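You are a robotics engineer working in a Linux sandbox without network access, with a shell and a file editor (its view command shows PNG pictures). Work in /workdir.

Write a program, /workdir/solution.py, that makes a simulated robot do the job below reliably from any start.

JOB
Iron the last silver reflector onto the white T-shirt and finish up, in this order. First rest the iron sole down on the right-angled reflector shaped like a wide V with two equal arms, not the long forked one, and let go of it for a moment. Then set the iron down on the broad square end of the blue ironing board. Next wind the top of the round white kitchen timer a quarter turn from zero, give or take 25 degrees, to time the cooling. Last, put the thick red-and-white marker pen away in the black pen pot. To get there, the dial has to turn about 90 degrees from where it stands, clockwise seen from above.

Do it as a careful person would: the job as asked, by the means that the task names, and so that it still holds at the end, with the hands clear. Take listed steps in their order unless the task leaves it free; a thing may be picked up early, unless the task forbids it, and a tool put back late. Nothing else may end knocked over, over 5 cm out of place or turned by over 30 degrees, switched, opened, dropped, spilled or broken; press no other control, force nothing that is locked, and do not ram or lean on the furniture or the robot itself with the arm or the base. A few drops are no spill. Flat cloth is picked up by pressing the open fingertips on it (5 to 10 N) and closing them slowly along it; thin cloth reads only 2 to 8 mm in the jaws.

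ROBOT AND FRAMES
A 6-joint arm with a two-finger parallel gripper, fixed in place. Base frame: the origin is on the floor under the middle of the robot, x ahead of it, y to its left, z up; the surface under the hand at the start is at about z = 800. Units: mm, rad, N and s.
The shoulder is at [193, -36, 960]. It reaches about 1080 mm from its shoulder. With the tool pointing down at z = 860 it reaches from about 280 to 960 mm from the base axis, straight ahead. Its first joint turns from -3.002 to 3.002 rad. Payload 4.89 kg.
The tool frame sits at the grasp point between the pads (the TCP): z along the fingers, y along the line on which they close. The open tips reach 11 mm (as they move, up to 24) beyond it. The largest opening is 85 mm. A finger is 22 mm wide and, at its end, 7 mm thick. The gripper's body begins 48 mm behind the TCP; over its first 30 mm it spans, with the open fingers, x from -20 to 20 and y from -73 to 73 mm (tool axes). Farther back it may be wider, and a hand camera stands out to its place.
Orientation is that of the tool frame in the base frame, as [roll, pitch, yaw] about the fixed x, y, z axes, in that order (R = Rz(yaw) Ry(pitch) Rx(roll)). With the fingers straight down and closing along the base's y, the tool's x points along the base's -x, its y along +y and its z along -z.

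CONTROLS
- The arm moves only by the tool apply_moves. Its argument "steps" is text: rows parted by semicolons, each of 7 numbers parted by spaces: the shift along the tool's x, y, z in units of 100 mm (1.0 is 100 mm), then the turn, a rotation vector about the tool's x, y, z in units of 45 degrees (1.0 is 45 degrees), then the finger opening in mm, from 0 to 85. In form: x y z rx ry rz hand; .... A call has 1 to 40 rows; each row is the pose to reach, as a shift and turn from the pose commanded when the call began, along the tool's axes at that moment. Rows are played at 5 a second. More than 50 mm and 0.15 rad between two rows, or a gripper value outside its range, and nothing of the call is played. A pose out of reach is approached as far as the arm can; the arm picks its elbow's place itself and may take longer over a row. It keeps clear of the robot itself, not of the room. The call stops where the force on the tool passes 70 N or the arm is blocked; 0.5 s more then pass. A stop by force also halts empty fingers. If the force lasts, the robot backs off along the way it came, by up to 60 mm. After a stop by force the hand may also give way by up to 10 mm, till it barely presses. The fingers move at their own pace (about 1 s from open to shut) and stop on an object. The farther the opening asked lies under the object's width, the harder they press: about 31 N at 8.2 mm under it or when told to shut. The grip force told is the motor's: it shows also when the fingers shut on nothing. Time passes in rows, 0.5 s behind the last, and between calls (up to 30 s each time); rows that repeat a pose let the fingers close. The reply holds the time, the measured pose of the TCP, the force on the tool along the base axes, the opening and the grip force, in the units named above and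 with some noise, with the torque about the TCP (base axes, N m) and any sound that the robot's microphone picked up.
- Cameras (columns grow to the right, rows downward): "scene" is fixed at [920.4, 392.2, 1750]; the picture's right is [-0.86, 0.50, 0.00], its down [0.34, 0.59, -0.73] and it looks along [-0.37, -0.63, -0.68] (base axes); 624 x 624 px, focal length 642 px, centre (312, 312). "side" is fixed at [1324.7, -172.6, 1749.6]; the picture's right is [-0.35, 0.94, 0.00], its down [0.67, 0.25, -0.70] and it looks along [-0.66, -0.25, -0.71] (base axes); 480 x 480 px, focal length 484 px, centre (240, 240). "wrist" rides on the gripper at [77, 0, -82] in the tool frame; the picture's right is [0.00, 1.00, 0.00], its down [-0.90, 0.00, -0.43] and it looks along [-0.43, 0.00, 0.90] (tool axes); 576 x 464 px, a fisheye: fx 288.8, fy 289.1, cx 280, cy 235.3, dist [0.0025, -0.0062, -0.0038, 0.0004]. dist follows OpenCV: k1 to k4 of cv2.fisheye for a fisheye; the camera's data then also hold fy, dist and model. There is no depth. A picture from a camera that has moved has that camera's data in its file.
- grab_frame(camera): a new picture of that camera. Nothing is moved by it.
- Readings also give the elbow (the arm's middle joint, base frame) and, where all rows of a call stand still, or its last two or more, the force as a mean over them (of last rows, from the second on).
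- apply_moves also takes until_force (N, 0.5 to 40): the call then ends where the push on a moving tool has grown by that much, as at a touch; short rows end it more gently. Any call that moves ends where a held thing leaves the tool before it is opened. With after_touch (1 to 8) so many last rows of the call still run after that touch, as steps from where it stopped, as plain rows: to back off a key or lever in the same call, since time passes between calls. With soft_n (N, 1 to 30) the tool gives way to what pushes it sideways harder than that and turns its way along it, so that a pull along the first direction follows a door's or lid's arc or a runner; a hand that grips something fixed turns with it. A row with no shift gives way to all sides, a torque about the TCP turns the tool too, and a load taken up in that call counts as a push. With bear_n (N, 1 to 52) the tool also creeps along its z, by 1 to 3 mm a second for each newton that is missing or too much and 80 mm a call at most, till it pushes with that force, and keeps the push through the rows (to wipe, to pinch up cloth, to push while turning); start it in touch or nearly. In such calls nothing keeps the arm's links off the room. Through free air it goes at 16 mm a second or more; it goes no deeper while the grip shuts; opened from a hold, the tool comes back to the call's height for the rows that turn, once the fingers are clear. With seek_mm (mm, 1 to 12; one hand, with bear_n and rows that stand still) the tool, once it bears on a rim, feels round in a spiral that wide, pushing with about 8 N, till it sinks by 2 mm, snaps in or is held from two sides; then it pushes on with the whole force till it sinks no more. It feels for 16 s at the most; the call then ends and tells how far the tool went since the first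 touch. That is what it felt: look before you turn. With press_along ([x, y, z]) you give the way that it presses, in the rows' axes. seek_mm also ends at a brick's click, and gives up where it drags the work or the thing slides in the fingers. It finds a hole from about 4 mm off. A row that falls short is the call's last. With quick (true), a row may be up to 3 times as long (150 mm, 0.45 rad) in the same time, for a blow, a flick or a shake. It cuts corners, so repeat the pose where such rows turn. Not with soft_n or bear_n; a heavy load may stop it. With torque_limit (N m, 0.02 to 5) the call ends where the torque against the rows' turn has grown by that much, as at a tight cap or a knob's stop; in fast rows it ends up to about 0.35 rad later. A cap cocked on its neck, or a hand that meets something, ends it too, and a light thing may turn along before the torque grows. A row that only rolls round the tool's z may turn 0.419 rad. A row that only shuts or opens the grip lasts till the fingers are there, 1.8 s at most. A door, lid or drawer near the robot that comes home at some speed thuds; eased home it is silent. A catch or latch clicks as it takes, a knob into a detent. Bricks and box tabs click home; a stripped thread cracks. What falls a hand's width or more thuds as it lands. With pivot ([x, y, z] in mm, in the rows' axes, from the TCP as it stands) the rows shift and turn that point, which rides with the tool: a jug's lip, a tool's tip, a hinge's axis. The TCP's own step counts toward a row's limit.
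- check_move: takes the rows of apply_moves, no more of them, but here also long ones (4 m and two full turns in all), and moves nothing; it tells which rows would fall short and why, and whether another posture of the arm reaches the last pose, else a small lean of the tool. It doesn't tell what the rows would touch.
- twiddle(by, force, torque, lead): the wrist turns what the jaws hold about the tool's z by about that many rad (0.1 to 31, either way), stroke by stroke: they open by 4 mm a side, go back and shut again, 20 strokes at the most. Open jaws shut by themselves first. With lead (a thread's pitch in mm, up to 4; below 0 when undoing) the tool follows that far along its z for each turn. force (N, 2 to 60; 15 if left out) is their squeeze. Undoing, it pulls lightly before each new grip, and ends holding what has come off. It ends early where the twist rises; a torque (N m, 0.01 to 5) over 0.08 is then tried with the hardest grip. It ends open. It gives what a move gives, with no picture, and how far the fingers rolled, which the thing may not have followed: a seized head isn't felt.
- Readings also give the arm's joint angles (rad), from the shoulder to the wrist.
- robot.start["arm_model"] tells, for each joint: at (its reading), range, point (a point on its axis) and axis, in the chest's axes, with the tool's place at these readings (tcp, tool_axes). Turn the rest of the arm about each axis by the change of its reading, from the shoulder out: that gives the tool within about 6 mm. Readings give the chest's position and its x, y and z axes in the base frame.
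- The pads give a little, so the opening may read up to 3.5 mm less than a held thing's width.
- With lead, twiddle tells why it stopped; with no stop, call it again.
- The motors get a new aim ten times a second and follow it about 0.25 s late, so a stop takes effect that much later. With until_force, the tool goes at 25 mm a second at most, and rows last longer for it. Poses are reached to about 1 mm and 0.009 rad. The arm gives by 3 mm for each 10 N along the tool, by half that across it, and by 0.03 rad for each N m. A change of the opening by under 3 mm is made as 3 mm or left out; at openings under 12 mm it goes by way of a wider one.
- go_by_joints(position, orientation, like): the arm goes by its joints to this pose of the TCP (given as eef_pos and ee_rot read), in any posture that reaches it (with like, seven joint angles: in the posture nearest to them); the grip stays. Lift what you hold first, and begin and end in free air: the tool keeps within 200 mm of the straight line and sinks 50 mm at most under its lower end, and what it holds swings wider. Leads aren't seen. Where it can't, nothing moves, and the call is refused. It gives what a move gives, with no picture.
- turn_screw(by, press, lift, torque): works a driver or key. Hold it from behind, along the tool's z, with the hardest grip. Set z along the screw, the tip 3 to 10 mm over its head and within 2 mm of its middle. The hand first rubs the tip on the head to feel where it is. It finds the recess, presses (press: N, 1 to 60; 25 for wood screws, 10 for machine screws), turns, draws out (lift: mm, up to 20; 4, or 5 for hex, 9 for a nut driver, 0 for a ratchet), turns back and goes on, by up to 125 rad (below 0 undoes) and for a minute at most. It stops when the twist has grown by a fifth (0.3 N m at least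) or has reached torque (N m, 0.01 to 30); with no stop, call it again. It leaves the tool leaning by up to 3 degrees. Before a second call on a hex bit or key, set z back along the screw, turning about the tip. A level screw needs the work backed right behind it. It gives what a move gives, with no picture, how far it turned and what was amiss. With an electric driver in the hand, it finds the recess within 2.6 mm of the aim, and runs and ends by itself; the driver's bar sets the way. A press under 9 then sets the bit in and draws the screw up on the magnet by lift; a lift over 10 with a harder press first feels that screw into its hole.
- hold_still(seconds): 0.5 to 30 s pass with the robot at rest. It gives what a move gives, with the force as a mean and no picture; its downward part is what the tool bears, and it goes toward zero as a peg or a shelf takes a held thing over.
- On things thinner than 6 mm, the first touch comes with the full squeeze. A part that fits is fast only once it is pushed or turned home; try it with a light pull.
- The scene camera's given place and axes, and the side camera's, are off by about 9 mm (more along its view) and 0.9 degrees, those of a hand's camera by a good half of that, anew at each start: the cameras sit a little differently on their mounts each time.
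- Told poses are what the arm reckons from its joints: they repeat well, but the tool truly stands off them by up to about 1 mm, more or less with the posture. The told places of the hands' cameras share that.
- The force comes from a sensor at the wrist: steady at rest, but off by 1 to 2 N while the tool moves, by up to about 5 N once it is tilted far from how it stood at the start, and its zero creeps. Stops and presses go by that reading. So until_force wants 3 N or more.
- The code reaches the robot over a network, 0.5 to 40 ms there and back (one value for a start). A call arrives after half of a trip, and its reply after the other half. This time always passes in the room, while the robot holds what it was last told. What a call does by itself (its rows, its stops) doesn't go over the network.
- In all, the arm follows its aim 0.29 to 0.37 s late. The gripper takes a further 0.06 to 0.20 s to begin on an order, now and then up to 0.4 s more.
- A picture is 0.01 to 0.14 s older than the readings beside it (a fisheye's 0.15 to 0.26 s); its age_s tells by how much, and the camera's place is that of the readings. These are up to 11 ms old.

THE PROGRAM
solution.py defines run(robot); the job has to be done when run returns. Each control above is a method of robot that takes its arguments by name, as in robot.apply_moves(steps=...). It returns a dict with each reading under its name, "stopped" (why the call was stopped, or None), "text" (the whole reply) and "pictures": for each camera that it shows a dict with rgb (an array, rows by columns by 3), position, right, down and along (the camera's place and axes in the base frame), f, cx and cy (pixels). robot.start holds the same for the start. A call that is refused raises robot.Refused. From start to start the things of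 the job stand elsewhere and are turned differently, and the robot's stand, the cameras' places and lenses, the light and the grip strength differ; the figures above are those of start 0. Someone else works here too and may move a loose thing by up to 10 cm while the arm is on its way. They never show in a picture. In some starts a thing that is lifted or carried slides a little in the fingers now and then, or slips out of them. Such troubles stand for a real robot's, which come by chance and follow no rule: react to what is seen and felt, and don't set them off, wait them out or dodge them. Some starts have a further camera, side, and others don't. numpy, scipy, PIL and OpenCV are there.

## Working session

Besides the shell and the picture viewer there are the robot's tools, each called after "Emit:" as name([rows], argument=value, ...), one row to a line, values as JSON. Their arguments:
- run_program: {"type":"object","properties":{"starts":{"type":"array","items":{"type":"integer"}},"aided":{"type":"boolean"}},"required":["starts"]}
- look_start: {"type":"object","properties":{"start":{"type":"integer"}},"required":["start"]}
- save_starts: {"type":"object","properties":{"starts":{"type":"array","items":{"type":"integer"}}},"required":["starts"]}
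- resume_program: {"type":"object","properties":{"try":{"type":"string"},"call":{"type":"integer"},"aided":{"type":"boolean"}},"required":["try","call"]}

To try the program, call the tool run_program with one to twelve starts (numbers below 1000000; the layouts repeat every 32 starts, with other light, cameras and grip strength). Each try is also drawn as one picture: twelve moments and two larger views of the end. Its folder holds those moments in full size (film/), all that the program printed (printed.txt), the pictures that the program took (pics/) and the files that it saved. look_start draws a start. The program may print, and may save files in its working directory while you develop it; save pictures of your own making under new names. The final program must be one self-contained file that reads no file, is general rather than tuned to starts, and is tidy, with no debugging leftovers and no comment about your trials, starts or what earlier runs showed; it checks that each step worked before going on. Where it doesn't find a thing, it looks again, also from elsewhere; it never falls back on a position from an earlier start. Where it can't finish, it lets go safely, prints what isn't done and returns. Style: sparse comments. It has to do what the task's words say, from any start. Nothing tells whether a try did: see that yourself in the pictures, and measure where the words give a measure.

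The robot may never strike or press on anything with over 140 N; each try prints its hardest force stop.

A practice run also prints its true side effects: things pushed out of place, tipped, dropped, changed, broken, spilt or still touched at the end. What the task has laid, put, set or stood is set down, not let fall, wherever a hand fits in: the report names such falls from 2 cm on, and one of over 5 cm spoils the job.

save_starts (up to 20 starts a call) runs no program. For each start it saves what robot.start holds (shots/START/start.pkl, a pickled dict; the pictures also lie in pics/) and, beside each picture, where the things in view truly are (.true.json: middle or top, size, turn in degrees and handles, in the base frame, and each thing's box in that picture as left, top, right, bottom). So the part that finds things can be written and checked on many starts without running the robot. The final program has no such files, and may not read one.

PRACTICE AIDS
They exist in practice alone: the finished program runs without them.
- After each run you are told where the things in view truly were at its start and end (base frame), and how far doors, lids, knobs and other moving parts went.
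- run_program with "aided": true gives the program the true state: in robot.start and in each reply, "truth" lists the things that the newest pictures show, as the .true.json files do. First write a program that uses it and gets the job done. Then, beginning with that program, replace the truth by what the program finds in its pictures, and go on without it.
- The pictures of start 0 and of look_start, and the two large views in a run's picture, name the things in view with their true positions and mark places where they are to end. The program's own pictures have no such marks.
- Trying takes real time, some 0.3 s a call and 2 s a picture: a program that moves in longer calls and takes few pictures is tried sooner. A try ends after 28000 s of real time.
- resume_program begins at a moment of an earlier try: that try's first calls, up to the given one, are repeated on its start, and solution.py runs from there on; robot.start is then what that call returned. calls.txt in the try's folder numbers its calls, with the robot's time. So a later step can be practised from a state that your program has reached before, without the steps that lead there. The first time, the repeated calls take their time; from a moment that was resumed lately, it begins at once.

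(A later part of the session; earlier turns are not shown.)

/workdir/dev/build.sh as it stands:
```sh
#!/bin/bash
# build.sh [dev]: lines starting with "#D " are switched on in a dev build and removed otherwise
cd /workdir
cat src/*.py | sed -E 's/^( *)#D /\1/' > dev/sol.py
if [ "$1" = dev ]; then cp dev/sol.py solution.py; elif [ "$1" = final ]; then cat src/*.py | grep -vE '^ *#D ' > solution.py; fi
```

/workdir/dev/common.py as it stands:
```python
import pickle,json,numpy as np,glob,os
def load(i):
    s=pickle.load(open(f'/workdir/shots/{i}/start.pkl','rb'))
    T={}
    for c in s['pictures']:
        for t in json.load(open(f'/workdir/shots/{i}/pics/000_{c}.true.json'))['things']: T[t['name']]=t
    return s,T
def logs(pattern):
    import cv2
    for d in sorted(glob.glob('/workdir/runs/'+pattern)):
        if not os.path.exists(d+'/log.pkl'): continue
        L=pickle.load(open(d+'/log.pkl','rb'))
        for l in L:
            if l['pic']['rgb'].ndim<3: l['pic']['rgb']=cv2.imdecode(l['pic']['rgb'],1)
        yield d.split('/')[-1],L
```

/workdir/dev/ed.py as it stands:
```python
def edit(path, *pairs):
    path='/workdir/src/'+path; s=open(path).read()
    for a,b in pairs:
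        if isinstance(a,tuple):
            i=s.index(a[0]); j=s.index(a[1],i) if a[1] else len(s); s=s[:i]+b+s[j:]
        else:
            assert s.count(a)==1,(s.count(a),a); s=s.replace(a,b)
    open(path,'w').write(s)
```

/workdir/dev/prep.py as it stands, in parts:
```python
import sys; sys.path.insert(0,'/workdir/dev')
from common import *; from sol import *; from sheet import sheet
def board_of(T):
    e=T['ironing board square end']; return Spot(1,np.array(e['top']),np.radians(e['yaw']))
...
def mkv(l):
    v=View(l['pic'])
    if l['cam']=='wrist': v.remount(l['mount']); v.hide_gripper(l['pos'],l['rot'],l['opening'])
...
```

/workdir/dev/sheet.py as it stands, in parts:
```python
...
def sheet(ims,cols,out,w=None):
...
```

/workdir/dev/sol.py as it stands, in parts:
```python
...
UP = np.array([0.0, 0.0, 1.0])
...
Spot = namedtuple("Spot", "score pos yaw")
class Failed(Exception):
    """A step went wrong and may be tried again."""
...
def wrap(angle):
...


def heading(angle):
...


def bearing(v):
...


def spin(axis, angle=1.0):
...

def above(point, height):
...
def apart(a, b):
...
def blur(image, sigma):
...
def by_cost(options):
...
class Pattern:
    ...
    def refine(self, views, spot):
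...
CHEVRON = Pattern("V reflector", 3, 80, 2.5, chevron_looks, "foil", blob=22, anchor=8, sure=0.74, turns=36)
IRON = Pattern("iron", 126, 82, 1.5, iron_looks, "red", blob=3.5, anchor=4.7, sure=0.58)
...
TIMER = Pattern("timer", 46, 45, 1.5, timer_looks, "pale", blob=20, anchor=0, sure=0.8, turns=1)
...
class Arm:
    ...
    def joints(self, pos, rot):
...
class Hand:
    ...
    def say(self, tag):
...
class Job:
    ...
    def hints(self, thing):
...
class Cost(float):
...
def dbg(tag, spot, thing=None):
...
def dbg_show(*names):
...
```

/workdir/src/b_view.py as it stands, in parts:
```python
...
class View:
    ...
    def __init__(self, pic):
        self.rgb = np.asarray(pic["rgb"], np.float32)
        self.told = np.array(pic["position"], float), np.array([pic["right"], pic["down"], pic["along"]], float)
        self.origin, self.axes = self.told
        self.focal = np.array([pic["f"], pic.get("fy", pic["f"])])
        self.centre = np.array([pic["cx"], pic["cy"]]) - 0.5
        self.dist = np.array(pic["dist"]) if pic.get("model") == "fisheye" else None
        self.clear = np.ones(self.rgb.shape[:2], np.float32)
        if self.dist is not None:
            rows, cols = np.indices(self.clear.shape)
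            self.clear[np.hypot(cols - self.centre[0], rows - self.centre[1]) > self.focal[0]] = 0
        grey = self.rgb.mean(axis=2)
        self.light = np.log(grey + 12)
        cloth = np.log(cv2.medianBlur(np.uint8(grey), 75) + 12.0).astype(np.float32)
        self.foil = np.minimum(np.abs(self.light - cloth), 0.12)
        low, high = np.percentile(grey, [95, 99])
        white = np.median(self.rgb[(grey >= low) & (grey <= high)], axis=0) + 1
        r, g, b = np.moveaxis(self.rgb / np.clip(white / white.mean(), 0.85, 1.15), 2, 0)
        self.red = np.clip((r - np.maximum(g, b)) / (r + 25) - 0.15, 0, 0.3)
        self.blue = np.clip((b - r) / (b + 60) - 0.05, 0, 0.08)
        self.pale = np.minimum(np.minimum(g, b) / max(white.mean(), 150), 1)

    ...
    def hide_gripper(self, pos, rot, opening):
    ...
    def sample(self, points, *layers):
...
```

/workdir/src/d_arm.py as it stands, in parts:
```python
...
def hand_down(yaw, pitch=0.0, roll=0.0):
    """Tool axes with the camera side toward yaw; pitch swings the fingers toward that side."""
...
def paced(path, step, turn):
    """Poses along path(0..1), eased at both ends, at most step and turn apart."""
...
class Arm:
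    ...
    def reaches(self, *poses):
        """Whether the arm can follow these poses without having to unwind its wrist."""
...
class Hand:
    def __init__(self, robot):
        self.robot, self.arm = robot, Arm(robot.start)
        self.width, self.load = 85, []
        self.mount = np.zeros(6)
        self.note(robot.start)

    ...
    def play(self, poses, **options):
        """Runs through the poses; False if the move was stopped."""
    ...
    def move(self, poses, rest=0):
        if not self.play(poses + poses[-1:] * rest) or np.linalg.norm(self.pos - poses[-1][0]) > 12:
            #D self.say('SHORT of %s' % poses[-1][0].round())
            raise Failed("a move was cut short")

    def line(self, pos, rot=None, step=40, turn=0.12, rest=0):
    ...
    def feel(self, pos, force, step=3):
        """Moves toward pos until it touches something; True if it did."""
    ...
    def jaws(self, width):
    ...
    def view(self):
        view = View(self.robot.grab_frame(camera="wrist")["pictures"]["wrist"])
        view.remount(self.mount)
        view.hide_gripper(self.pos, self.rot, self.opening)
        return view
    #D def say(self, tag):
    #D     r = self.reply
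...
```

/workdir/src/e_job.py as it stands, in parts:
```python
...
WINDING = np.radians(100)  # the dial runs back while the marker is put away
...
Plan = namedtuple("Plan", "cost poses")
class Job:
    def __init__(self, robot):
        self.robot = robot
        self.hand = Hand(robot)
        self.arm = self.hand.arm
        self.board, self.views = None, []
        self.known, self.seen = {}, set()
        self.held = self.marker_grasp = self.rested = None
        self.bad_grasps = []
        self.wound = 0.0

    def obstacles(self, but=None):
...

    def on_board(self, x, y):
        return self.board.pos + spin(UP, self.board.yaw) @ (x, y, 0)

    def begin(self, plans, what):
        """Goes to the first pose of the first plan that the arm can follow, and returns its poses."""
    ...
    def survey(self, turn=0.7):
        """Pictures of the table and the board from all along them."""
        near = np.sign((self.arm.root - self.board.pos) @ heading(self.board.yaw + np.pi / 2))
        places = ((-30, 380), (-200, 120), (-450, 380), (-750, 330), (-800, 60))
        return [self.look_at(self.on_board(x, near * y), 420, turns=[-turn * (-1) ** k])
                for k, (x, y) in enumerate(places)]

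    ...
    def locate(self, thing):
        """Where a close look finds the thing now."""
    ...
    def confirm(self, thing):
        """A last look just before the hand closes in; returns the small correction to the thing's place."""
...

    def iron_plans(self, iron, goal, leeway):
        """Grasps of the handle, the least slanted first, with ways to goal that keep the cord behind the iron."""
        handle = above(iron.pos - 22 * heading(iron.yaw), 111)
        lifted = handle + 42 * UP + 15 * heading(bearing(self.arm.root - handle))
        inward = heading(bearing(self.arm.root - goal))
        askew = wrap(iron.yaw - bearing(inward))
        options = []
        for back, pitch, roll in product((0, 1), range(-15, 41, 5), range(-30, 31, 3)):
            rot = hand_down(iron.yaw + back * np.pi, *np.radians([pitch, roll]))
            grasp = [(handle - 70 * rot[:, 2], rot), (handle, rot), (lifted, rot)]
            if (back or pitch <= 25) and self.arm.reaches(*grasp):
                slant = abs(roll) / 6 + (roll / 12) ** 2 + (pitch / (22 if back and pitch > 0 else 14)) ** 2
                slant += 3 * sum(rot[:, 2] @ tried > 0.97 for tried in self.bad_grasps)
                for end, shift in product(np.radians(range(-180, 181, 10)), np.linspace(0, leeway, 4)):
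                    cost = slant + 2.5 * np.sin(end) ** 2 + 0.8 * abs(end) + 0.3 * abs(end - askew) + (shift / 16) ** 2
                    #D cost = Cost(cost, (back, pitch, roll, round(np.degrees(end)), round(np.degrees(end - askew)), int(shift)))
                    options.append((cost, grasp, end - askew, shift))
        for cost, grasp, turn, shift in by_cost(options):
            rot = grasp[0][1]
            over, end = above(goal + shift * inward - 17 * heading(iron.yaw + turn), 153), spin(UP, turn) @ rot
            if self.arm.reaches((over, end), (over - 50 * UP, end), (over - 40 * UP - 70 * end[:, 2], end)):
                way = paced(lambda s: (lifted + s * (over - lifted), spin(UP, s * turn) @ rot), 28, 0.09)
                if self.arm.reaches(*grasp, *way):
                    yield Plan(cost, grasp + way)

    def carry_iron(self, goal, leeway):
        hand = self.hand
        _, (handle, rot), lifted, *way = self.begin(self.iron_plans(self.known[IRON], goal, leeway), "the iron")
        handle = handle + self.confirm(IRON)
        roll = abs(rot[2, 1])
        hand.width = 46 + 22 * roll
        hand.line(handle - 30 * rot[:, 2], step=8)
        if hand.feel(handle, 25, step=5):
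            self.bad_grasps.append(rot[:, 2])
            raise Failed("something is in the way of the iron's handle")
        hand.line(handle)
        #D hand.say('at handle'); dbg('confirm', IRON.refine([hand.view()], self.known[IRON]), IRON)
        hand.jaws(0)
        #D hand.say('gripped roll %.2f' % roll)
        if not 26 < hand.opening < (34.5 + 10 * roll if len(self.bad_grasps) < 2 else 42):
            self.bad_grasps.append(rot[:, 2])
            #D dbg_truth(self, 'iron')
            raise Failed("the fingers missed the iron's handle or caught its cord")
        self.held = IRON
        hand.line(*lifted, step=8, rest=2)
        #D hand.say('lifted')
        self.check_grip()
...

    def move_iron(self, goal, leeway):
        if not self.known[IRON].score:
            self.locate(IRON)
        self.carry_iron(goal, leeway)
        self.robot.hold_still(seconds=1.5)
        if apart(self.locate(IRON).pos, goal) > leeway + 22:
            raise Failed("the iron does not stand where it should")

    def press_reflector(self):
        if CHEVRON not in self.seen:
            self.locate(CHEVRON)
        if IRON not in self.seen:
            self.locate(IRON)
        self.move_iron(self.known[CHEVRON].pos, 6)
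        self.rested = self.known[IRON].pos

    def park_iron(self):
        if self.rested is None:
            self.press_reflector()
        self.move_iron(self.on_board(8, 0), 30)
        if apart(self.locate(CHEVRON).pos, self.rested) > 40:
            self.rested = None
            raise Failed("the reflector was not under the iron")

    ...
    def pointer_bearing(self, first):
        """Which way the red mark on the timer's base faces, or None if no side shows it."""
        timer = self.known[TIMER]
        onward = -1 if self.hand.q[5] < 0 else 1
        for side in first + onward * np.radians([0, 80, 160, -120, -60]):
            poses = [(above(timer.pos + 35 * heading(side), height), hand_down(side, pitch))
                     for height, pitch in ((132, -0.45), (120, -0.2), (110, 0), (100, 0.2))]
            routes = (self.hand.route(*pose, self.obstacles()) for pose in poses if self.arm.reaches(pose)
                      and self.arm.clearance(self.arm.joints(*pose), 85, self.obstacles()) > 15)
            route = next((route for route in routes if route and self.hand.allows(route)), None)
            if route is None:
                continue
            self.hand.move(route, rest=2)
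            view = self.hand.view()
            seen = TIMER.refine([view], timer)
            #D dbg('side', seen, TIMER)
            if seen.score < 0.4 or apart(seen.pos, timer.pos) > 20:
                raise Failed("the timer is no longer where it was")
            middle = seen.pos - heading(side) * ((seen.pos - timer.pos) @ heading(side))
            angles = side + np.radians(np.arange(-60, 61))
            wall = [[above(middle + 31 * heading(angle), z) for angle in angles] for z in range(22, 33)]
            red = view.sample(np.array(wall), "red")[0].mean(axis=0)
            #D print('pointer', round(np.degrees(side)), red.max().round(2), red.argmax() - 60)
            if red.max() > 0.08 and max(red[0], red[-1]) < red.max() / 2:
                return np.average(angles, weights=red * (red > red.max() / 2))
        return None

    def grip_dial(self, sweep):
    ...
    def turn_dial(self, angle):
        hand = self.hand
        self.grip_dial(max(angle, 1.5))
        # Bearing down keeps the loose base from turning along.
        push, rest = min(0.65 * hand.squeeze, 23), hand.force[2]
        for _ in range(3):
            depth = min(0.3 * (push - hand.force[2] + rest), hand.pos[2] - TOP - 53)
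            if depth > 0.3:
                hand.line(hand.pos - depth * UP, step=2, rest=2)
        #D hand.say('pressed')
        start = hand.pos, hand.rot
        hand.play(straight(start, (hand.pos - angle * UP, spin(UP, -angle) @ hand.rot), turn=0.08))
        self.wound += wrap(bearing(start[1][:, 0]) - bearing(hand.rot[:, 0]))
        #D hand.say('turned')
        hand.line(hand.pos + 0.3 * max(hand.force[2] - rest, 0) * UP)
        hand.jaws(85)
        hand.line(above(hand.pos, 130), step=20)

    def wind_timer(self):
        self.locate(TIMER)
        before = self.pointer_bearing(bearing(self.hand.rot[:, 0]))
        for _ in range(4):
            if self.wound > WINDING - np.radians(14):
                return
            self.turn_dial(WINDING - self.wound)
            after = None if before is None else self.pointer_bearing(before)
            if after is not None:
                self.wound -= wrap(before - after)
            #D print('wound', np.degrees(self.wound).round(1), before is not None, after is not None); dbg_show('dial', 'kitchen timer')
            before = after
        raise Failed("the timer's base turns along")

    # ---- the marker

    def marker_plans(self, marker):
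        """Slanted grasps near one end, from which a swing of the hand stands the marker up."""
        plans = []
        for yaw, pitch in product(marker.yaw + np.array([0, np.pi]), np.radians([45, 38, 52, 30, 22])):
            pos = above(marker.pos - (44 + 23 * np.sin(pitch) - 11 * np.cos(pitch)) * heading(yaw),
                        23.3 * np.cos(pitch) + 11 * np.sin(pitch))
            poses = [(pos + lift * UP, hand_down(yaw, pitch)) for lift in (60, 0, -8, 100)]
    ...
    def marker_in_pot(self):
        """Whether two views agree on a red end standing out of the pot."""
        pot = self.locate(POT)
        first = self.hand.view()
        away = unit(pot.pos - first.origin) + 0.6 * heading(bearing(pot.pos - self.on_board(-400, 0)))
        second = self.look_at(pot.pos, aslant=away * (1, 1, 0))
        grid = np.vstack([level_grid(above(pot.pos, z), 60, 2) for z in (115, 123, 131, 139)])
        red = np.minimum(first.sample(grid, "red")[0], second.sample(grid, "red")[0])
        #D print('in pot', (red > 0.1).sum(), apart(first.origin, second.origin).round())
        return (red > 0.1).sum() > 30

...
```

View /tmp/a.png

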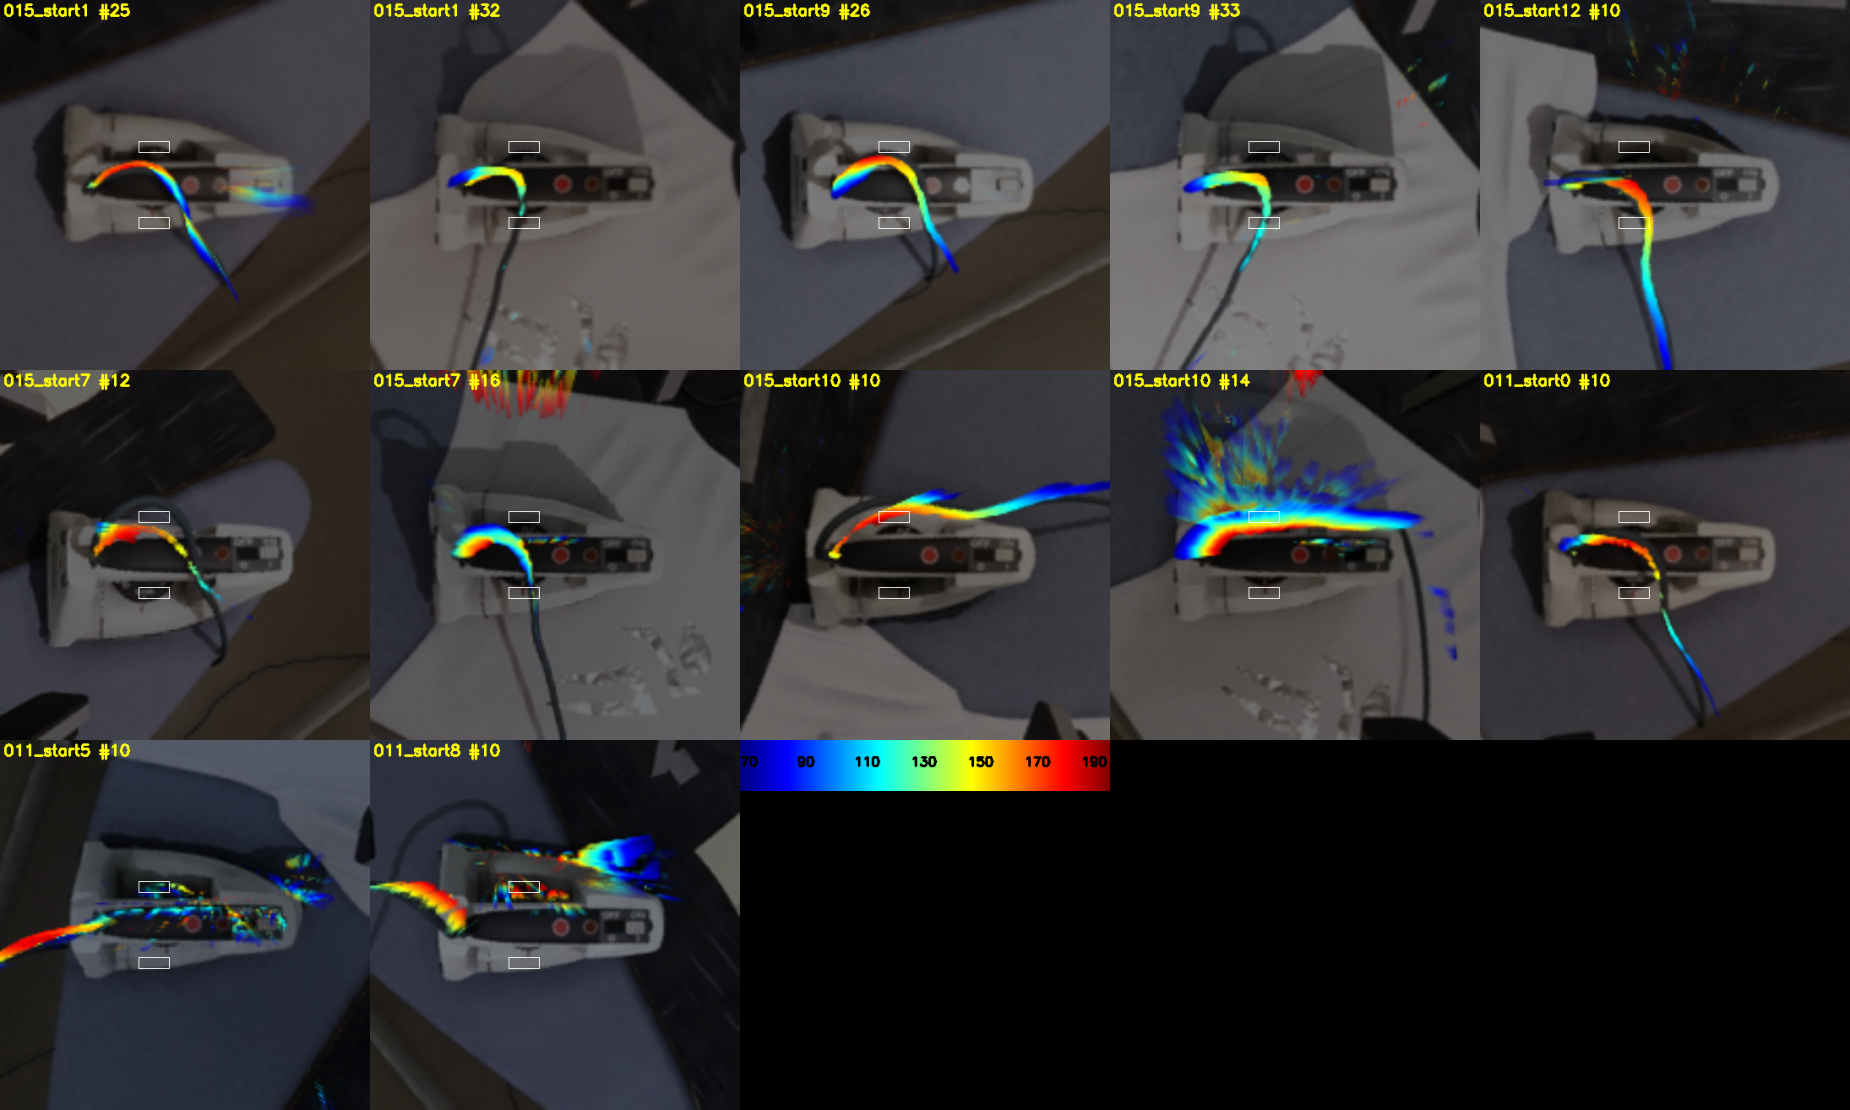

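```bash
cd /workdir/dev && cat > /tmp/e.py <<'E'
import sys; sys.path.insert(0,'/workdir/dev')
from ed import edit
edit('e_job.py',
(("    def iron_plans(", "    def carry_iron("), '''    def iron_plans(self, goal, facing, leeway):
        """Grasps of the handle, the least slanted first, with ways to goal that do not wrap the cord round."""
        iron = self.known[IRON]
        handle = above(iron.pos - 22 * heading(iron.yaw), 111)
        lifted = handle + 42 * UP + 15 * heading(bearing(self.arm.root - handle))
        inward = heading(bearing(self.arm.root - goal))
        # The cord hangs over the far edge; it arches over the handle of an iron that points that way.
        free = self.board.yaw + 1.3 * self.near_side()
        askew = wrap(iron.yaw - free)
        options = []
        for back, pitch, roll in product((0, 1), range(-15, 41, 5), range(-30, 31, 3)):
            rot = hand_down(iron.yaw + back * np.pi, *np.radians([pitch, roll]))
            grasp = [(handle - 70 * rot[:, 2], rot), (handle, rot), (lifted, rot)]
            if (back or pitch <= 25) and self.arm.reaches(*grasp):
                risk = abs(roll) / 6 + (roll / 12) ** 2 + (pitch / (22 if back and pitch > 0 else 14)) ** 2
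                risk += 2 * (abs(askew) > 1.2 and rot[:, 2] @ heading(iron.yaw) < 0.2)
                risk += 3 * sum(rot[:, 2] @ tried > 0.97 for tried in self.bad_grasps)
                for off, shift in product(np.radians(range(-150, 151, 10)), np.linspace(0, leeway, 4)):
                    turn = wrap(facing - free) + off - askew
                    cost = risk + 2 * abs(off) + 0.3 * abs(turn) + (shift / 16) ** 2
                    #D cost = Cost(cost, (back, pitch, roll, round(np.degrees(off)), round(np.degrees(turn)), int(shift)))
                    options.append((cost, grasp, turn, shift))
        for cost, grasp, turn, shift in by_cost(options):
            rot = grasp[0][1]
            over, end = above(goal + shift * inward - 17 * heading(iron.yaw + turn), 153), spin(UP, turn) @ rot
            if self.arm.reaches((over, end), (over - 50 * UP, end), (over - 40 * UP - 70 * end[:, 2], end)):
                way = paced(lambda s: (lifted + s * (over - lifted), spin(UP, s * turn) @ rot), 28, 0.09)
                if self.arm.reaches(*grasp, *way):
                    yield Plan(cost, grasp + way)

'''),
("    def carry_iron(self, goal, leeway):","    def carry_iron(self, plans):"),
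("self.begin(self.iron_plans(self.known[IRON], goal, leeway), \"the iron\")","self.begin(plans, \"the iron\")"),
("    def move_iron(self, goal, leeway):","    def move_iron(self, goal, facing, leeway):"),
("        self.carry_iron(goal, leeway)","        self.carry_iron(self.iron_plans(goal, facing, leeway))"),
("self.move_iron(self.known[CHEVRON].pos, 6)","self.move_iron(self.known[CHEVRON].pos, self.board.yaw + 0.8 * self.near_side(), 6)"),
("self.move_iron(self.on_board(8, 0), 30)","self.move_iron(self.on_board(8, 0), bearing(self.arm.root - self.board.pos), 30)"),
("        near = np.sign((self.arm.root - self.board.pos) @ heading(self.board.yaw + np.pi / 2))\n",""),
("self.on_board(x, near * y), 420","self.on_board(x, y), 420"),
('''    def on_board(self, x, y):
        return self.board.pos + spin(UP, self.board.yaw) @ (x, y, 0)
''','''    def near_side(self):
        return np.sign((self.arm.root - self.board.pos) @ heading(self.board.yaw + np.pi / 2))

    def on_board(self, x, y):
        """From the middle of the square end: x away from the board's nose, y toward the robot."""
        return self.board.pos + spin(UP, self.board.yaw) @ (x, y * self.near_side(), 0)
'''))
edit('d_arm.py',
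('''        if not self.play(poses + poses[-1:] * rest) or np.linalg.norm(self.pos - poses[-1][0]) > 12:
''','''        before = self.force
        through = self.play(poses + poses[-1:] * rest)
        if not through or np.linalg.norm(self.pos - poses[-1][0]) > 12 + 0.3 * np.linalg.norm(self.force - before):
'''))
E
python /tmp/e.py && ./build.sh && cat > plan3.py <<'E'
from prep import *
class R:
    Refused=Exception
    def __init__(s,st): s.start=st
for i in range(32):
    st,T=load(i)
    need=['iron','chevron reflector','ironing board square end']
    if any(n not in T for n in need): print(i,'missing',[n for n in need if n not in T]); continue
    j=Job(R(st)); j.board=board_of(T); ir=T['iron']; j.known[IRON]=Spot(1,np.array(ir['centre']),np.radians(ir['yaw']))
    ch=np.array(T['chevron reflector']['centre'])
    p=next(j.iron_plans(ch,j.board.yaw+.8*j.near_side(),6),None)
    if p is None: print(i,'none'); continue
    j.known[IRON]=Spot(1,ch,np.radians(ir['yaw']+p.cost.what[4]))
    p2=next(j.iron_plans(j.on_board(8,0),bearing(j.arm.root-j.board.pos),30),None)
    print(i,round(np.degrees(j.board.yaw)),ir['yaw'],'%.1f'%p.cost,p.cost.what,'|',p2 and ('%.1f'%p2.cost,p2.cost.what))
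E
python plan3.py
```

```text
0 -135 24.0 2.0 (0, 15, 0, 0, 155, 0) | ('0.8', (1, 15, 0, 0, -70, 0))
1 -135 10.0 3.6 (0, 20, -3, 0, 169, 4) | ('0.6', (1, 10, 0, 0, -68, 0))
2 -135 -140.0 5.1 (1, 20, -9, 0, -41, 0) | ('0.6', (1, 10, 0, 0, -68, 0))
3 -90 -41.0 1.6 (0, 15, 0, 0, -95, 0) | ('0.3', (0, 0, 0, 0, -67, 0))
4 -90 139.0 4.6 (0, -5, -15, 0, 85, 0) | ('0.3', (0, 0, 0, 0, -64, 0))
5 -90 -161.0 0.6 (0, -10, 0, 0, 25, 0) | ('0.4', (0, 0, 0, 0, -67, 0))
6 -90 -40.0 1.6 (0, 15, 0, 0, -96, 0) | ('0.3', (0, 0, 0, 0, -67, 0))
7 -135 8.0 2.1 (0, 15, 0, 0, 171, 4) | ('2.7', (1, 30, 0, 0, -78, 10))
8 -135 96.0 7.1 (0, -5, -21, 0, 83, 0) | ('0.6', (1, 10, 0, 0, -68, 0))
9 -135 19.0 8.3 (0, 25, -6, -100, 60, 2) | ('2.7', (0, -10, 0, 0, 32, 0))
10 -135 -39.0 2.5 (0, 15, 0, 20, -122, 0) | ('1.8', (1, 25, 0, 0, -89, 0))
11 -135 -131.0 6.0 (1, 35, -6, 0, -50, 0) | ('1.7', (1, 25, 0, 0, -69, 0))
12 -135 44.0 2.8 (0, 5, 0, 0, 135, 0) | ('1.7', (1, 25, 0, 0, -69, 0))
13 -90 -146.0 0.5 (1, 15, 0, 0, 10, 0) | ('1.6', (1, 20, 0, 0, -77, 10))
14 -135 89.0 5.8 (0, -5, -18, 0, 90, 0) | ('0.6', (1, 10, 0, 0, -68, 0))
15 -90 -69.0 1.5 (0, 15, 0, 0, -67, 0) | ('1.3', (1, 20, 0, 0, -85, 0))
16 -90 -104.0 0.2 (1, 5, 0, 0, -32, 0) | ('0.3', (0, 0, 0, 0, -64, 0))
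17 -90 -1.0 4.5 (0, 25, 3, 0, -135, 0) | ('0.3', (0, 0, 0, 0, -64, 0))
18 -135 61.0 10.2 (0, 15, -21, -60, 58, 4) | ('0.6', (0, -10, 0, 0, -8, 0))
19 -90 -57.0 6.8 (0, 15, 18, 0, -79, 0) | ('0.3', (0, 0, 0, 0, -67, 0))
20 -135 -25.0 5.0 (1, -15, 0, -90, 114, 6) | ('1.2', (1, 15, 0, -20, 0, 0))
21 -90 -75.0 10.1 (1, 35, -18, 0, -61, 0) | ('0.4', (1, 5, 0, 0, -66, 0))
22 -135 -170.0 1.9 (1, 25, -3, 0, -11, 0) | ('0.4', (1, 5, 0, 0, -65, 0))
23 -90 -161.0 5.8 (1, 35, 3, -70, -45, 0) | ('0.0', (0, 0, 0, 0, 6, 0))
24 -135 -136.0 2.7 (1, 15, 0, 0, -45, 0) | ('0.6', (1, 10, 0, 0, -68, 0))
25 -135 -149.0 0.4 (1, 10, 0, 0, -32, 0) | ('0.8', (1, 15, 0, 0, -64, 0))
26 -135 -19.0 2.2 (0, 15, 0, 0, 198, 0) | ('0.8', (1, 15, 0, 0, -70, 0))
27 -90 -82.0 8.2 (1, 30, -15, 0, -54, 0) | ('0.3', (0, 0, 0, 0, -64, 0))
28 -135 -107.0 1.5 (0, 15, 0, 0, -74, 0) | ('0.8', (1, 15, 0, 0, -70, 0))
29 -90 162.0 5.5 (0, -15, -15, 0, 62, 0) | ('0.3', (0, 0, 0, 0, -64, 0))
30 -135 41.0 3.9 (0, 15, -6, 20, 158, 2) | ('2.8', (1, 30, 0, 0, -98, 10))
31 -90 129.0 0.5 (0, 0, 0, 0, 95, 0) | ('0.4', (0, 0, 0, 0, -70, 0))
```

```bash
cd /workdir/dev && cat > plan4.py <<'E'
from prep import *
class R:
    Refused=Exception
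    def __init__(s,st): s.start=st
for i,gs in ((12,[(0,15,0),(1,-15,0)]),(9,[(0,25,-6),(0,20,-12)]),(20,[(0,15,0),(1,-15,0)]),(26,[(0,15,0)])):
    st,T=load(i)
    j=Job(R(st)); j.board=board_of(T); ir=T['iron']; yaw=np.radians(ir['yaw']); a=j.arm
    if i==12: print(a.low,a.high)
    a.low-=9; a.high+=9
    ch=np.array(T['chevron reflector']['centre'])
    for b,p,r in gs:
        rot=hand_down(yaw+b*np.pi,*np.radians([p,r])); h=above(np.array(ir['centre'])-22*heading(yaw),111)
        print(i,(b,p,r),a.joints(h,rot))
        for e in (100,140,180,220): print('      ',e,a.joints(above(ch,153),spin(UP,np.radians(e)-yaw)@rot))
E
python plan4.py
```

```text
[-1.9  -1.62  0.2  -1.11 -2.93 -3.01] [2.93 1.91 2.7  4.72 2.93 3.01]
12 (0, 15, 0) [-0.63  1.02  0.66  1.72  1.31  1.75]
       100 [-1.17  1.26  0.    1.01  1.51  0.22]
       140 [-1.12  1.27  0.    1.03  1.68 -0.41]
       180 [-1.09  1.09  0.36  1.33  1.8  -1.07]
       220 [-1.08  0.91  0.76  1.73  1.83 -1.78]
12 (1, -15, 0) [-0.63  1.02  0.66  1.72  1.31 -1.39]
       100 [-1.17  1.26  0.    1.01  1.51 -2.92]
       140 [-1.12  1.27  0.    1.03  1.68  2.73]
       180 [-1.09  1.09  0.36  1.33  1.8   2.07]
       220 [-1.08  0.91  0.76  1.73  1.83  1.36]
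9 (0, 25, -6) [-0.44  1.28  0.27  1.94  1.34  2.39]
       100 [-1.17  1.09  0.34  1.02  1.38  0.16]
       140 [-1.09  1.26  0.    0.82  1.65 -0.4 ]
       180 [-1.02  1.05  0.45  1.17  1.89 -0.99]
       220 [-0.98  0.81  0.95  1.71  2.02 -1.69]
9 (0, 20, -12) [-0.4   1.31  0.21  1.91  1.49  2.39]
       100 [-1.2   0.94  0.65  1.27  1.31  0.12]
       140 [-1.13  1.16  0.19  0.95  1.53 -0.47]
       180 [-1.05  1.1   0.33  1.07  1.77 -1.05]
       220 [-1.    0.88  0.78  1.51  1.94 -1.71]
20 (0, 15, 0) [-0.3   1.05  0.65  1.96  1.61 -3.01]
       100 [-1.19  0.97  0.57  1.28  1.52  0.2 ]
       140 [-1.14  0.98  0.56  1.3   1.68 -0.43]
       180 [-1.1   0.88  0.78  1.54  1.8  -1.09]
       220 [-1.1   0.76  1.04  1.86  1.83 -1.8 ]
20 (1, -15, 0) [-0.3   1.05  0.65  1.96  1.61  0.13]
       100 [-1.19  0.97  0.57  1.28  1.52 -2.94]
       140 [-1.14  0.98  0.56  1.3   1.68  2.71]
       180 [-1.1   0.88  0.78  1.54  1.8   2.05]
       220 [-1.1   0.76  1.04  1.86  1.83  1.34]
26 (0, 15, 0) [-0.55  0.98  0.8   2.03  1.51  2.93]
       100 [-1.19  0.97  0.57  1.28  1.52  0.2 ]
       140 [-1.14  0.98  0.56  1.3   1.68 -0.43]
       180 [-1.1   0.88  0.78  1.54  1.8  -1.09]
       220 [-1.1   0.76  1.04  1.86  1.83 -1.8 ]
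```

```bash
cd /workdir/dev && cat > /tmp/e.py <<'E'
import sys; sys.path.insert(0,'/workdir/dev')
from ed import edit
edit('b_view.py',
("        self.pale = ","        self.teal = blur((g - r - np.abs(b - g) / 2) / (g + 25), 1)\n        self.pale = "))
edit('d_arm.py',
("        self.mount = np.zeros(6)\n","        self.mount, self.recent = np.zeros(6), []\n"),
("        view.hide_gripper(self.pos, self.rot, self.opening)\n","        view.hide_gripper(self.pos, self.rot, self.opening)\n        self.recent = self.recent[-1:] + [view]\n"))
edit('e_job.py',
("                way = paced(lambda s: (lifted + s * (over - lifted), spin(UP, s * turn) @ rot), 28, 0.09)\n",
 "                way = paced(lambda s: (lifted + s * (over - lifted), spin(UP, (s + s * s - s ** 3) * turn) @ rot),\n                            28, 0.09)\n"),
("    def carry_iron(self, plans):",'''    def past_cord(self, handle, rot):
        """The place along the handle where the last two pictures show the least cord in the fingers' way."""
        swept = np.array([list(product(range(-14, 15, 2), (-30, -26, -22, 22, 26, 30), range(-45, 25, 3)))]) @ rot.T
        options = []
        for ahead in (0, -12, 12, 25):
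            place = handle + ahead * heading(self.known[IRON].yaw)
            if not ahead or self.arm.reaches((place - 70 * rot[:, 2], rot), (place, rot)):
                cord = np.minimum(*(view.sample(place + swept, "teal")[0] for view in self.hand.recent)) > 0.025
                options.append((cord.sum() + abs(ahead) / 3, place))
        #D print('cord', [int(o[0]) for o in options])
        return by_cost(options)[0][1]

    def carry_iron(self, plans):'''),
("        first = self.hand.view()\n","        first = self.hand.recent[-1]\n"))
E
python /tmp/e.py && ./build.sh && python plan3.py | awk '{print}' | grep -vE "\([01], -?[0-9]+, -?[0-9]+, 0, .*\|"; cat > cord4.py <<'E'
from prep import *
import glob
class R:
    Refused=Exception
    def __init__(s,st): s.start=st
for f in sorted(glob.glob('/workdir/runs/01[135]*/log.pkl')):
    r=f.split('/')[-2]; L=pickle.load(open(f,'rb'))
    j=Job(R(load(int(r.split('start')[1]))[0]))
    for k in [k for k in range(1,len(L)) if L[k]['tag']=='confirm iron' and L[k-1]['tag']=='inspect iron']:
        vs=[]
        for l in L[k-1:k+1]:
            l['pic']['rgb']=cv2.imdecode(l['pic']['rgb'],1); vs.append(mkv(l))
        j.hand.recent=vs; ir=j.known[IRON]=Spot(*L[k]['spot'])
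        print(r,k+1,end=' '); j.past_cord(above(ir.pos-22*heading(ir.yaw),111),L[k]['rot'])
E
python cord4.py | paste - - 
```

```text
1 -135 10.0 5.9 (0, 15, -12, 20, 189, 2) | ('0.7', (1, 10, 0, 0, -88, 0))
9 -135 19.0 8.3 (0, 25, -6, -100, 60, 2) | ('2.7', (0, -10, 0, 0, 32, 0))
10 -135 -39.0 2.5 (0, 15, 0, 20, -122, 0) | ('1.8', (1, 25, 0, 0, -89, 0))
18 -135 61.0 10.2 (0, 15, -21, -60, 58, 4) | ('0.6', (0, -10, 0, 0, -8, 0))
20 -135 -25.0 5.0 (1, -15, 0, -90, 114, 6) | ('1.2', (1, 15, 0, -20, 0, 0))
23 -90 -161.0 5.8 (1, 35, 3, -70, -45, 0) | ('0.0', (0, 0, 0, 0, 6, 0))
30 -135 41.0 3.9 (0, 15, -6, 20, 158, 2) | ('2.8', (1, 30, 0, 0, -98, 10))
011_start0 10 cord [0, 4, 7]	011_start0 16 cord [2, 6, 11, 22]
011_start2 10 cord [0, 4, 8]	011_start2 16 cord [0, 4, 4, 8]
011_start4 21 cord [0, 4, 8]	011_start4 27 cord [1, 4, 8, 10]
011_start5 10 cord [15, 18, 16]	011_start5 15 cord [271, 422, 266, 204]
011_start5 18 cord [224, 244, 188, 93]	011_start5 24 cord [444, 554, 374, 232]
011_start6 10 cord [0, 4]	011_start6 16 cord [4, 218, 4, 8]
011_start6 19 cord [2, 155, 4, 8]	011_start7 12 cord [1, 31, 4]
011_start7 14 cord [0, 7]	011_start7 18 cord [0, 4]
011_start7 24 cord [17, 11, 28, 17]	011_start8 10 cord [21, 41, 11, 11]
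011_start8 16 cord [160, 123, 128, 65]	011_start8 19 cord [107, 80, 102, 34]
013_start14 10 cord [0, 4, 8]	013_start14 15 cord [0, 4, 4, 8]
013_start19 10 cord [0, 4, 4, 8]	013_start19 15 cord [0, 4, 4, 8]
013_start21 10 cord [0, 4, 8]	013_start21 15 cord [0, 4, 4, 8]
013_start21 20 cord [0, 4, 4, 8]	013_start6 10 cord [0, 4]
013_start6 14 cord [0, 4, 4, 8]	013_start6 19 cord [0, 4, 4, 8]
013_start7 12 cord [0, 4]	015_start1 25 cord [0, 4]
015_start1 28 cord [0, 4]	015_start1 32 cord [0, 4, 4, 8]
015_start1 36 cord [7, 10, 5, 8]	015_start1 40 cord [0, 4, 4, 8]
015_start1 44 cord [0, 4, 4, 8]	015_start10 10 cord [0, 4]
015_start10 14 cord [785, 745, 753, 683]	015_start10 18 cord [794, 741, 745, 612]
015_start10 22 cord [531, 430, 562, 526]	015_start11 10 cord [0, 4, 8]
015_start11 13 cord [0, 4, 8]	015_start11 17 cord [0, 4, 4, 8]
015_start12 10 cord [17, 4, 21]	015_start12 14 cord [18, 21, 20]
015_start12 18 cord [33, 4, 36, 9]	015_start12 22 cord [59, 116, 16, 8]
015_start13 10 cord [0, 4, 4, 8]	015_start13 14 cord [0, 4, 4, 8]
015_start15 21 cord [0, 4, 4, 8]	015_start15 25 cord [0, 4, 4, 8]
015_start7 12 cord [0, 4]	015_start7 16 cord [5, 5, 8, 12]
015_start7 20 cord [81, 116, 34, 8]	015_start9 26 cord [0, 4]
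015_start9 29 cord [7, 4]	015_start9 33 cord [14, 19, 19, 8]
015_start9 37 cord [47, 54, 20, 8]	015_start9 41 cord [28, 31, 4, 8]
015_start9 45 cord [22, 22, 4, 8]	
```

```bash
cd /workdir/dev && cat > /tmp/e.py <<'E'
import sys; sys.path.insert(0,'/workdir/dev')
from ed import edit
edit('b_view.py',
("        self.teal = blur((g - r - np.abs(b - g) / 2) / (g + 25), 1)\n",""))
edit('d_arm.py',
("        self.mount, self.recent = np.zeros(6), []\n","        self.mount = np.zeros(6)\n"),
("        self.recent = self.recent[-1:] + [view]\n",""))
edit('e_job.py',
("        first = self.hand.recent[-1]\n","        first = self.hand.view()\n"),
(("            if self.arm.reaches((over, end), (over - 50", "        #D hand.say('gripped roll"), '''            if not self.arm.reaches((over, end), (over - 50 * UP, end), (over - 40 * UP - 70 * end[:, 2], end)):
                continue
            for lead in (1, 1.5, 2.5):
                way = paced(lambda s: (lifted + s * (over - lifted), spin(UP, turn - turn * (1 - s) ** lead) @ rot),
                            28, 0.09)
                if self.arm.reaches(*grasp, *way):
                    yield Plan(cost, grasp + way)
                    break

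    def reach_handle(self, handle, rot):
        """After a bad grasp the fingers come down beside that place and sweep the cord out of their way."""
        hand = self.hand
        entry = handle + (0, 25, -12)[len(self.bad_grasps) % 3] * heading(self.known[IRON].yaw)
        if not self.arm.reaches((entry - 60 * rot[:, 2], rot), (entry, rot)):
            entry = handle
        hand.line(entry - 60 * rot[:, 2], step=8, rest=2)
        if hand.feel(entry, 28, step=5) or hand.opening > hand.width + 8:
            return False
        hand.line(handle, step=5)
        return True

    def carry_iron(self, plans):
        hand = self.hand
        _, (handle, rot), lifted, *way = self.begin(plans, "the iron")
        handle = handle + self.confirm(IRON)
        roll = abs(rot[2, 1])
        hand.width = 46 + 22 * roll
        if self.reach_handle(handle, rot):
            #D hand.say('at handle'); dbg('confirm', IRON.refine([hand.view()], self.known[IRON]), IRON)
            if IRON.refine([hand.view()], self.known[IRON]).score < 0.7 * IRON.sure:
                raise Failed("the iron is no longer where it was")
            hand.jaws(0)
'''))
E
python /tmp/e.py && ./build.sh dev && python plan3.py | grep -vE "\([01], -?[0-9]+, -?[0-9]+, 0, .*\|"; sed -n '/def carry_iron/,/def lower_iron/p' ../src/e_job.py
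```

```text
9 -135 19.0 8.3 (0, 25, -6, -100, 60, 2) | ('2.7', (0, -10, 0, 0, 32, 0))
10 -135 -39.0 2.5 (0, 15, 0, 20, -122, 0) | ('1.8', (1, 25, 0, 0, -89, 0))
18 -135 61.0 10.2 (0, 15, -21, -60, 58, 4) | ('0.6', (0, -10, 0, 0, -8, 0))
20 -135 -25.0 5.0 (1, -15, 0, -90, 114, 6) | ('1.2', (1, 15, 0, -20, 0, 0))
23 -90 -161.0 5.8 (1, 35, 3, -70, -45, 0) | ('0.0', (0, 0, 0, 0, 6, 0))
30 -135 41.0 3.9 (0, 15, -6, 20, 158, 2) | ('2.8', (1, 30, 0, 0, -98, 10))
    def carry_iron(self, plans):
        hand = self.hand
        _, (handle, rot), lifted, *way = self.begin(plans, "the iron")
        handle = handle + self.confirm(IRON)
        roll = abs(rot[2, 1])
        hand.width = 46 + 22 * roll
        if self.reach_handle(handle, rot):
            #D hand.say('at handle'); dbg('confirm', IRON.refine([hand.view()], self.known[IRON]), IRON)
            if IRON.refine([hand.view()], self.known[IRON]).score < 0.7 * IRON.sure:
                raise Failed("the iron is no longer where it was")
            hand.jaws(0)
        #D hand.say('gripped roll %.2f' % roll)
        if not 26 < hand.opening < (34.5 + 10 * roll if len(self.bad_grasps) < 2 else 42):
            self.bad_grasps.append(rot[:, 2])
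            #D dbg_truth(self, 'iron')
            raise Failed("the fingers missed the iron's handle or caught its cord")
        self.held = IRON
        hand.line(*lifted, step=8, rest=2)
        #D hand.say('lifted')
        self.check_grip()
        hand.move(way, rest=2)
        #D hand.say('over'); dbg_truth(self, 'iron')
        self.check_grip()
        self.lower_iron()
        #D hand.say('down')
        self.check_grip()
        self.let_go()
        self.bad_grasps = []

    def lower_iron(self):
```

```bash
cd /workdir/dev && cat > /tmp/e.py <<'E'
import sys; sys.path.insert(0,'/workdir/dev')
from ed import edit
edit('e_job.py',
('''            for lead in (1, 1.5, 2.5):
                way = paced(lambda s: (lifted + s * (over - lifted), spin(UP, turn - turn * (1 - s) ** lead) @ rot),
''','''            for span in ((0, 1), (0.2, 0.7)):
                way = paced(lambda s: (lifted + s * (over - lifted), spin(UP, np.interp(s, span, (0, turn))) @ rot),
'''),
("            #D hand.say('at handle'); dbg('confirm', IRON.refine([hand.view()], self.known[IRON]), IRON)\n","            #D hand.say('at handle')\n"),
(("    def wind_timer(self):","    # ---- the marker"),'''    def wind_timer(self):
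        """Turns of the hand count only as far as the base's mark stays behind."""
        self.locate(TIMER)
        for _ in range(5):
            mark = self.pointer_bearing(bearing(self.hand.rot[:, 0]) if self.mark is None else self.mark)
            if mark is not None and self.mark is not None:
                self.wound -= wrap(self.mark - mark)
            #D print('wound', np.degrees(self.wound).round(1), self.mark is not None, mark is not None); dbg_show('dial', 'kitchen timer')
            self.mark = None
            if self.wound > WINDING - np.radians(14):
                return
            self.grip_dial(max(WINDING - self.wound, 1.5))
            self.mark = mark
            self.turn_dial(WINDING - self.wound)
        raise Failed("the timer's base turns along")

'''),
("        self.grip_dial(max(angle, 1.5))\n",""),
("        self.wound = 0.0\n","        self.wound, self.mark = 0.0, None\n"),
("apart(seen.pos, timer.pos) > 20","apart(seen.pos, timer.pos) > 25"))
E
python /tmp/e.py && ./build.sh dev && python plan3.py | grep -vE "\([01], -?[0-9]+, -?[0-9]+, 0, .*\|"; sed -n '/fingers missed the marker/,+3p' ../runs/015_start12/printed.txt | cut -c1-200; grep -B6 'fingers missed the marker' ../runs/015_start12/printed.txt | cut -c1-200;  head -28 ../runs/015_start1/printed.txt | cut -c1-120
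```

```text
9 -135 19.0 8.3 (0, 25, -6, -100, 60, 2) | ('2.7', (0, -10, 0, 0, 32, 0))
10 -135 -39.0 2.5 (0, 15, 0, 20, -122, 0) | ('1.8', (1, 25, 0, 0, -89, 0))
18 -135 61.0 10.2 (0, 15, -21, -60, 58, 4) | ('0.6', (0, -10, 0, 0, -8, 0))
20 -135 -25.0 5.0 (1, -15, 0, -90, 114, 6) | ('1.2', (1, 15, 0, -20, 0, 0))
23 -90 -161.0 5.8 (1, 35, 3, -70, -45, 0) | ('0.0', (0, 0, 0, 0, 6, 0))
30 -135 41.0 3.9 (0, 15, -6, 20, 158, 2) | ('2.8', (1, 30, 0, 0, -98, 10))
Trouble: the fingers missed the marker.
#37 inspect laundry marker 0.92 [ 472. -105.] 114 err [ 0.6 -0.4] 0
#38 inspect laundry marker 0.92 [ 472. -107.] 114 err [ 1.3 -1.6] 0
plan the marker 0.1 (45, 49, array([-0.78,  0.53,  1.78,  1.56,  1.31,  0.26]))
#34 inspect pen pot 0.43 [ 193. -502.] 0 err [-2.8 -1.1] -0
#35 inspect laundry marker 0.90 [ 542. -123.] 106 err [ 0.1 -0.7] -1
plan the marker 0.1 (45, 49, array([-0.76,  0.62,  1.63,  1.53,  1.21,  0.39]))
#36 confirm laundry marker 0.87 [ 542. -122.] 106 err [-0.2  0.5] -1
STOP t 279.4 [ 556.5 -172.1  823.5] F [ 2.3 -0.2  1.6] T [-0.11, 0.19, 0.2] open 40.3 0.1 stopped in row 17: the force on the tool changed by as much as was asked; the commanded pose now lies on the r
gripped t 282.1 [ 556.5 -172.1  824.5] F [ 2.26 -0.08  0.97] T [-0.13, 0.19, 0.2] open 0.0 20.4 
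Trouble: the fingers missed the marker.
#2 board0 ironing board square end 0.82 [ 381. -841.] -136 err [-8.2 -0.3] -1
calib 541 0.45 [-1.1   2.05  5.75 -0.    0.   -0.  ]
#7 board ironing board square end 0.77 [ 379. -829.] -137 err [-10.4  11.6] -2
#7 hint iron 0.53 [  -2. -715.] 149 err [-1036.6  -489.9] 139
#7 hint dial 0.91 [ 559. -248.] 7 err [ 2.7 -0.2] 0
#7 hint pen pot 0.49 [ 205. -304.] 0 err [-1.5 -0.3] 0
#8 inspect chevron reflector 0.91 [ 520. -635.] -45 err [ 0.3 -1.9] -0
#9 inspect iron 0.45 [ -94. -835.] 169 err [-1129.1  -609.6] 159
#10 inspect iron 0.45 [ -93. -833.] 168 err [-1128.4  -608.4] 158
#11 inspect iron 0.44 [ -75. -776.] 125 err [-1110.3  -551.5] 115
#12 inspect iron 0.46 [ -74. -845.] 168 err [-1108.9  -619.8] 158
#13 inspect iron 0.46 [-100. -844.] 168 err [-1135.4  -619.3] 158
#14 inspect iron 0.45 [-101. -844.] 167 err [-1135.9  -619.4] 157
#15 inspect iron 0.46 [-124. -840.] 168 err [-1159.2  -614.9] 158
#16 inspect iron 0.45 [ -74. -844.] 168 err [-1108.7  -619. ] 158
#24 inspect iron 0.84 [1033. -227.] 10 err [-1.7 -1.5] -0
plan the iron 4.6 (0, 20, 0, -50, 66, 0)
#25 confirm iron 0.85 [1034. -226.] 10 err [-1.1 -1.3] -0
at handle t 127.3 [1011.9 -228.   914.6] F [ 1.4  8.3 21.2] T [-0.22, 0.52, -0.21] open 46.4 0.1 
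#26 confirm iron 0.83 [1034. -227.] 10 err [-0.6 -1.9] 0
gripped roll 0.00 t 129.1 [1012.2 -229.5  913.8] F [ 2.87  4.18 19.66] T [-0.31, 0.52, -0.05] open 32.4 22.5 
SHORT of [ 997. -227.  953.] t 131.7 [ 997.8 -230.1  939.6] F [ -0.15  -0.96 -11.44] T [0.04, 0.04, 0.07] open 32.4 22.8
Trouble: a move was cut short.
STOP t 134.4 [ 997.8 -230.   918.4] F [-0.3 -1.  -9. ] T [-0.13, 0.07, 0.13] open 32.4 22.7 stopped in row 11: the force
#27 inspect iron 0.80 [1018. -225.] 11 err [-0.9 -0.7] -0
plan the iron 2.8 (0, 15, -3, -20, 95, 2)
#28 confirm iron 0.87 [1019. -225.] 11 err [-0.5 -0.8] 0
at handle t 152.8 [ 997.  -229.5  912.7] F [-5.8  1.   7.7] T [0.03, -0.12, 0.03] open 47.2 0.1 
```

```bash
cd /workdir/dev && cat > hint1.py <<'E'
from prep import *
import glob
class R:
    Refused=Exception
    def __init__(s,st): s.start=st
done=set(); ims=[]
for f in sorted(glob.glob('/workdir/runs/01[135]*/log.pkl'))[::-1]:
    r=f.split('/')[-2]; s=int(r.split('start')[1])
    if s in done: continue
    done.add(s); L=pickle.load(open(f,'rb')); st,T=load(s)
    j=Job(R(st)); j.board=board_of(T); W=[l for l in L if l['cam']=='wrist']; m=W[6]['mount']
    for l in W[:5]: l['pic']['rgb']=cv2.imdecode(l['pic']['rgb'],1); l['mount']=m
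    j.views=[mkv(l) for l in W[:5]]; t=Spot(0,np.array(T['iron']['centre']),np.radians(T['iron']['yaw']))
    loc=lambda p:((p-j.board.pos)@spin(UP,j.board.yaw))[:2].round().astype(int).tolist()
    print(s,loc(t.pos),[('%.2f'%h.score,'OK' if apart(h.pos,t.pos)<60 else loc(h.pos)) for h in j.hints(IRON)[:3]],np.round([IRON.refine([v],t).score for v in j.views[2:]],2))
    if s in (1,9,15,4): ims+=[np.uint8(v.rgb[...,::-1]) for v in j.views[3:]]
sheet(ims,4,'/tmp/a.png',460)
E
python hint1.py
```

```text
9 [-893, 40] [('0.59', [-596, -295]), ('0.50', [-508, -355]), ('0.49', [-443, -283])] [0.   0.05 0.27]
7 [-1056, 4] [('0.78', 'OK'), ('0.48', [245, -353]), ('0.48', [-491, -301])] [0.   0.   0.78]
15 [-997, -42] [('0.83', 'OK'), ('0.55', [-573, -207]), ('0.53', [-403, -235])] [-0.    0.    0.83]
13 [-896, 37] [('0.71', 'OK'), ('0.52', [185, -369]), ('0.44', [-775, -377])] [0.   0.   0.71]
12 [-760, -54] [('0.75', 'OK'), ('0.48', [-586, -392]), ('0.46', [-502, -333])] [0.58 0.68 0.75]
11 [-926, -47] [('0.60', 'OK'), ('0.52', [-491, -501]), ('0.49', [180, -367])] [0.  0.  0.6]
10 [-751, -58] [('0.88', 'OK'), ('0.49', [183, -367]), ('0.44', [-614, -392])] [0.61 0.84 0.88]
1 [-892, 21] [('0.51', [187, -366]), ('0.50', [-654, -425]), ('0.47', [-741, -408])] [0.   0.03 0.41]
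6 [-822, -24] [('0.71', 'OK'), ('0.49', [182, -367]), ('0.48', [-834, -494])] [0.05 0.71 0.66]
21 [-923, -8] [('0.70', 'OK'), ('0.48', [183, -365]), ('0.46', [-80, -532])] [0.  0.  0.7]
19 [-840, 57] [('0.70', 'OK'), ('0.52', [181, -372]), ('0.51', [-768, -493])] [-0.    0.62  0.7 ]
14 [-803, 42] [('0.73', 'OK'), ('0.50', [-793, -408]), ('0.48', [187, -363])] [0.03 0.63 0.73]
8 [-964, -47] [('0.72', 'OK'), ('0.47', [185, -370]), ('0.45', [-748, -433])] [0.   0.   0.71]
5 [-731, 47] [('0.85', 'OK'), ('0.56', [-781, -422]), ('0.47', [-689, -429])] [-0.    0.77  0.85]
4 [-907, -37] [('0.74', 'OK'), ('0.47', [-603, -423]), ('0.46', [196, -365])] [-0.    0.    0.74]
2 [-746, 57] [('0.67', 'OK'), ('0.48', [179, -368]), ('0.46', [-599, -444])] [-0.    0.59  0.67]
0 [-830, -23] [('0.79', 'OK'), ('0.49', [177, -360]), ('0.48', [281, -345])] [0.3  0.69 0.79]
```

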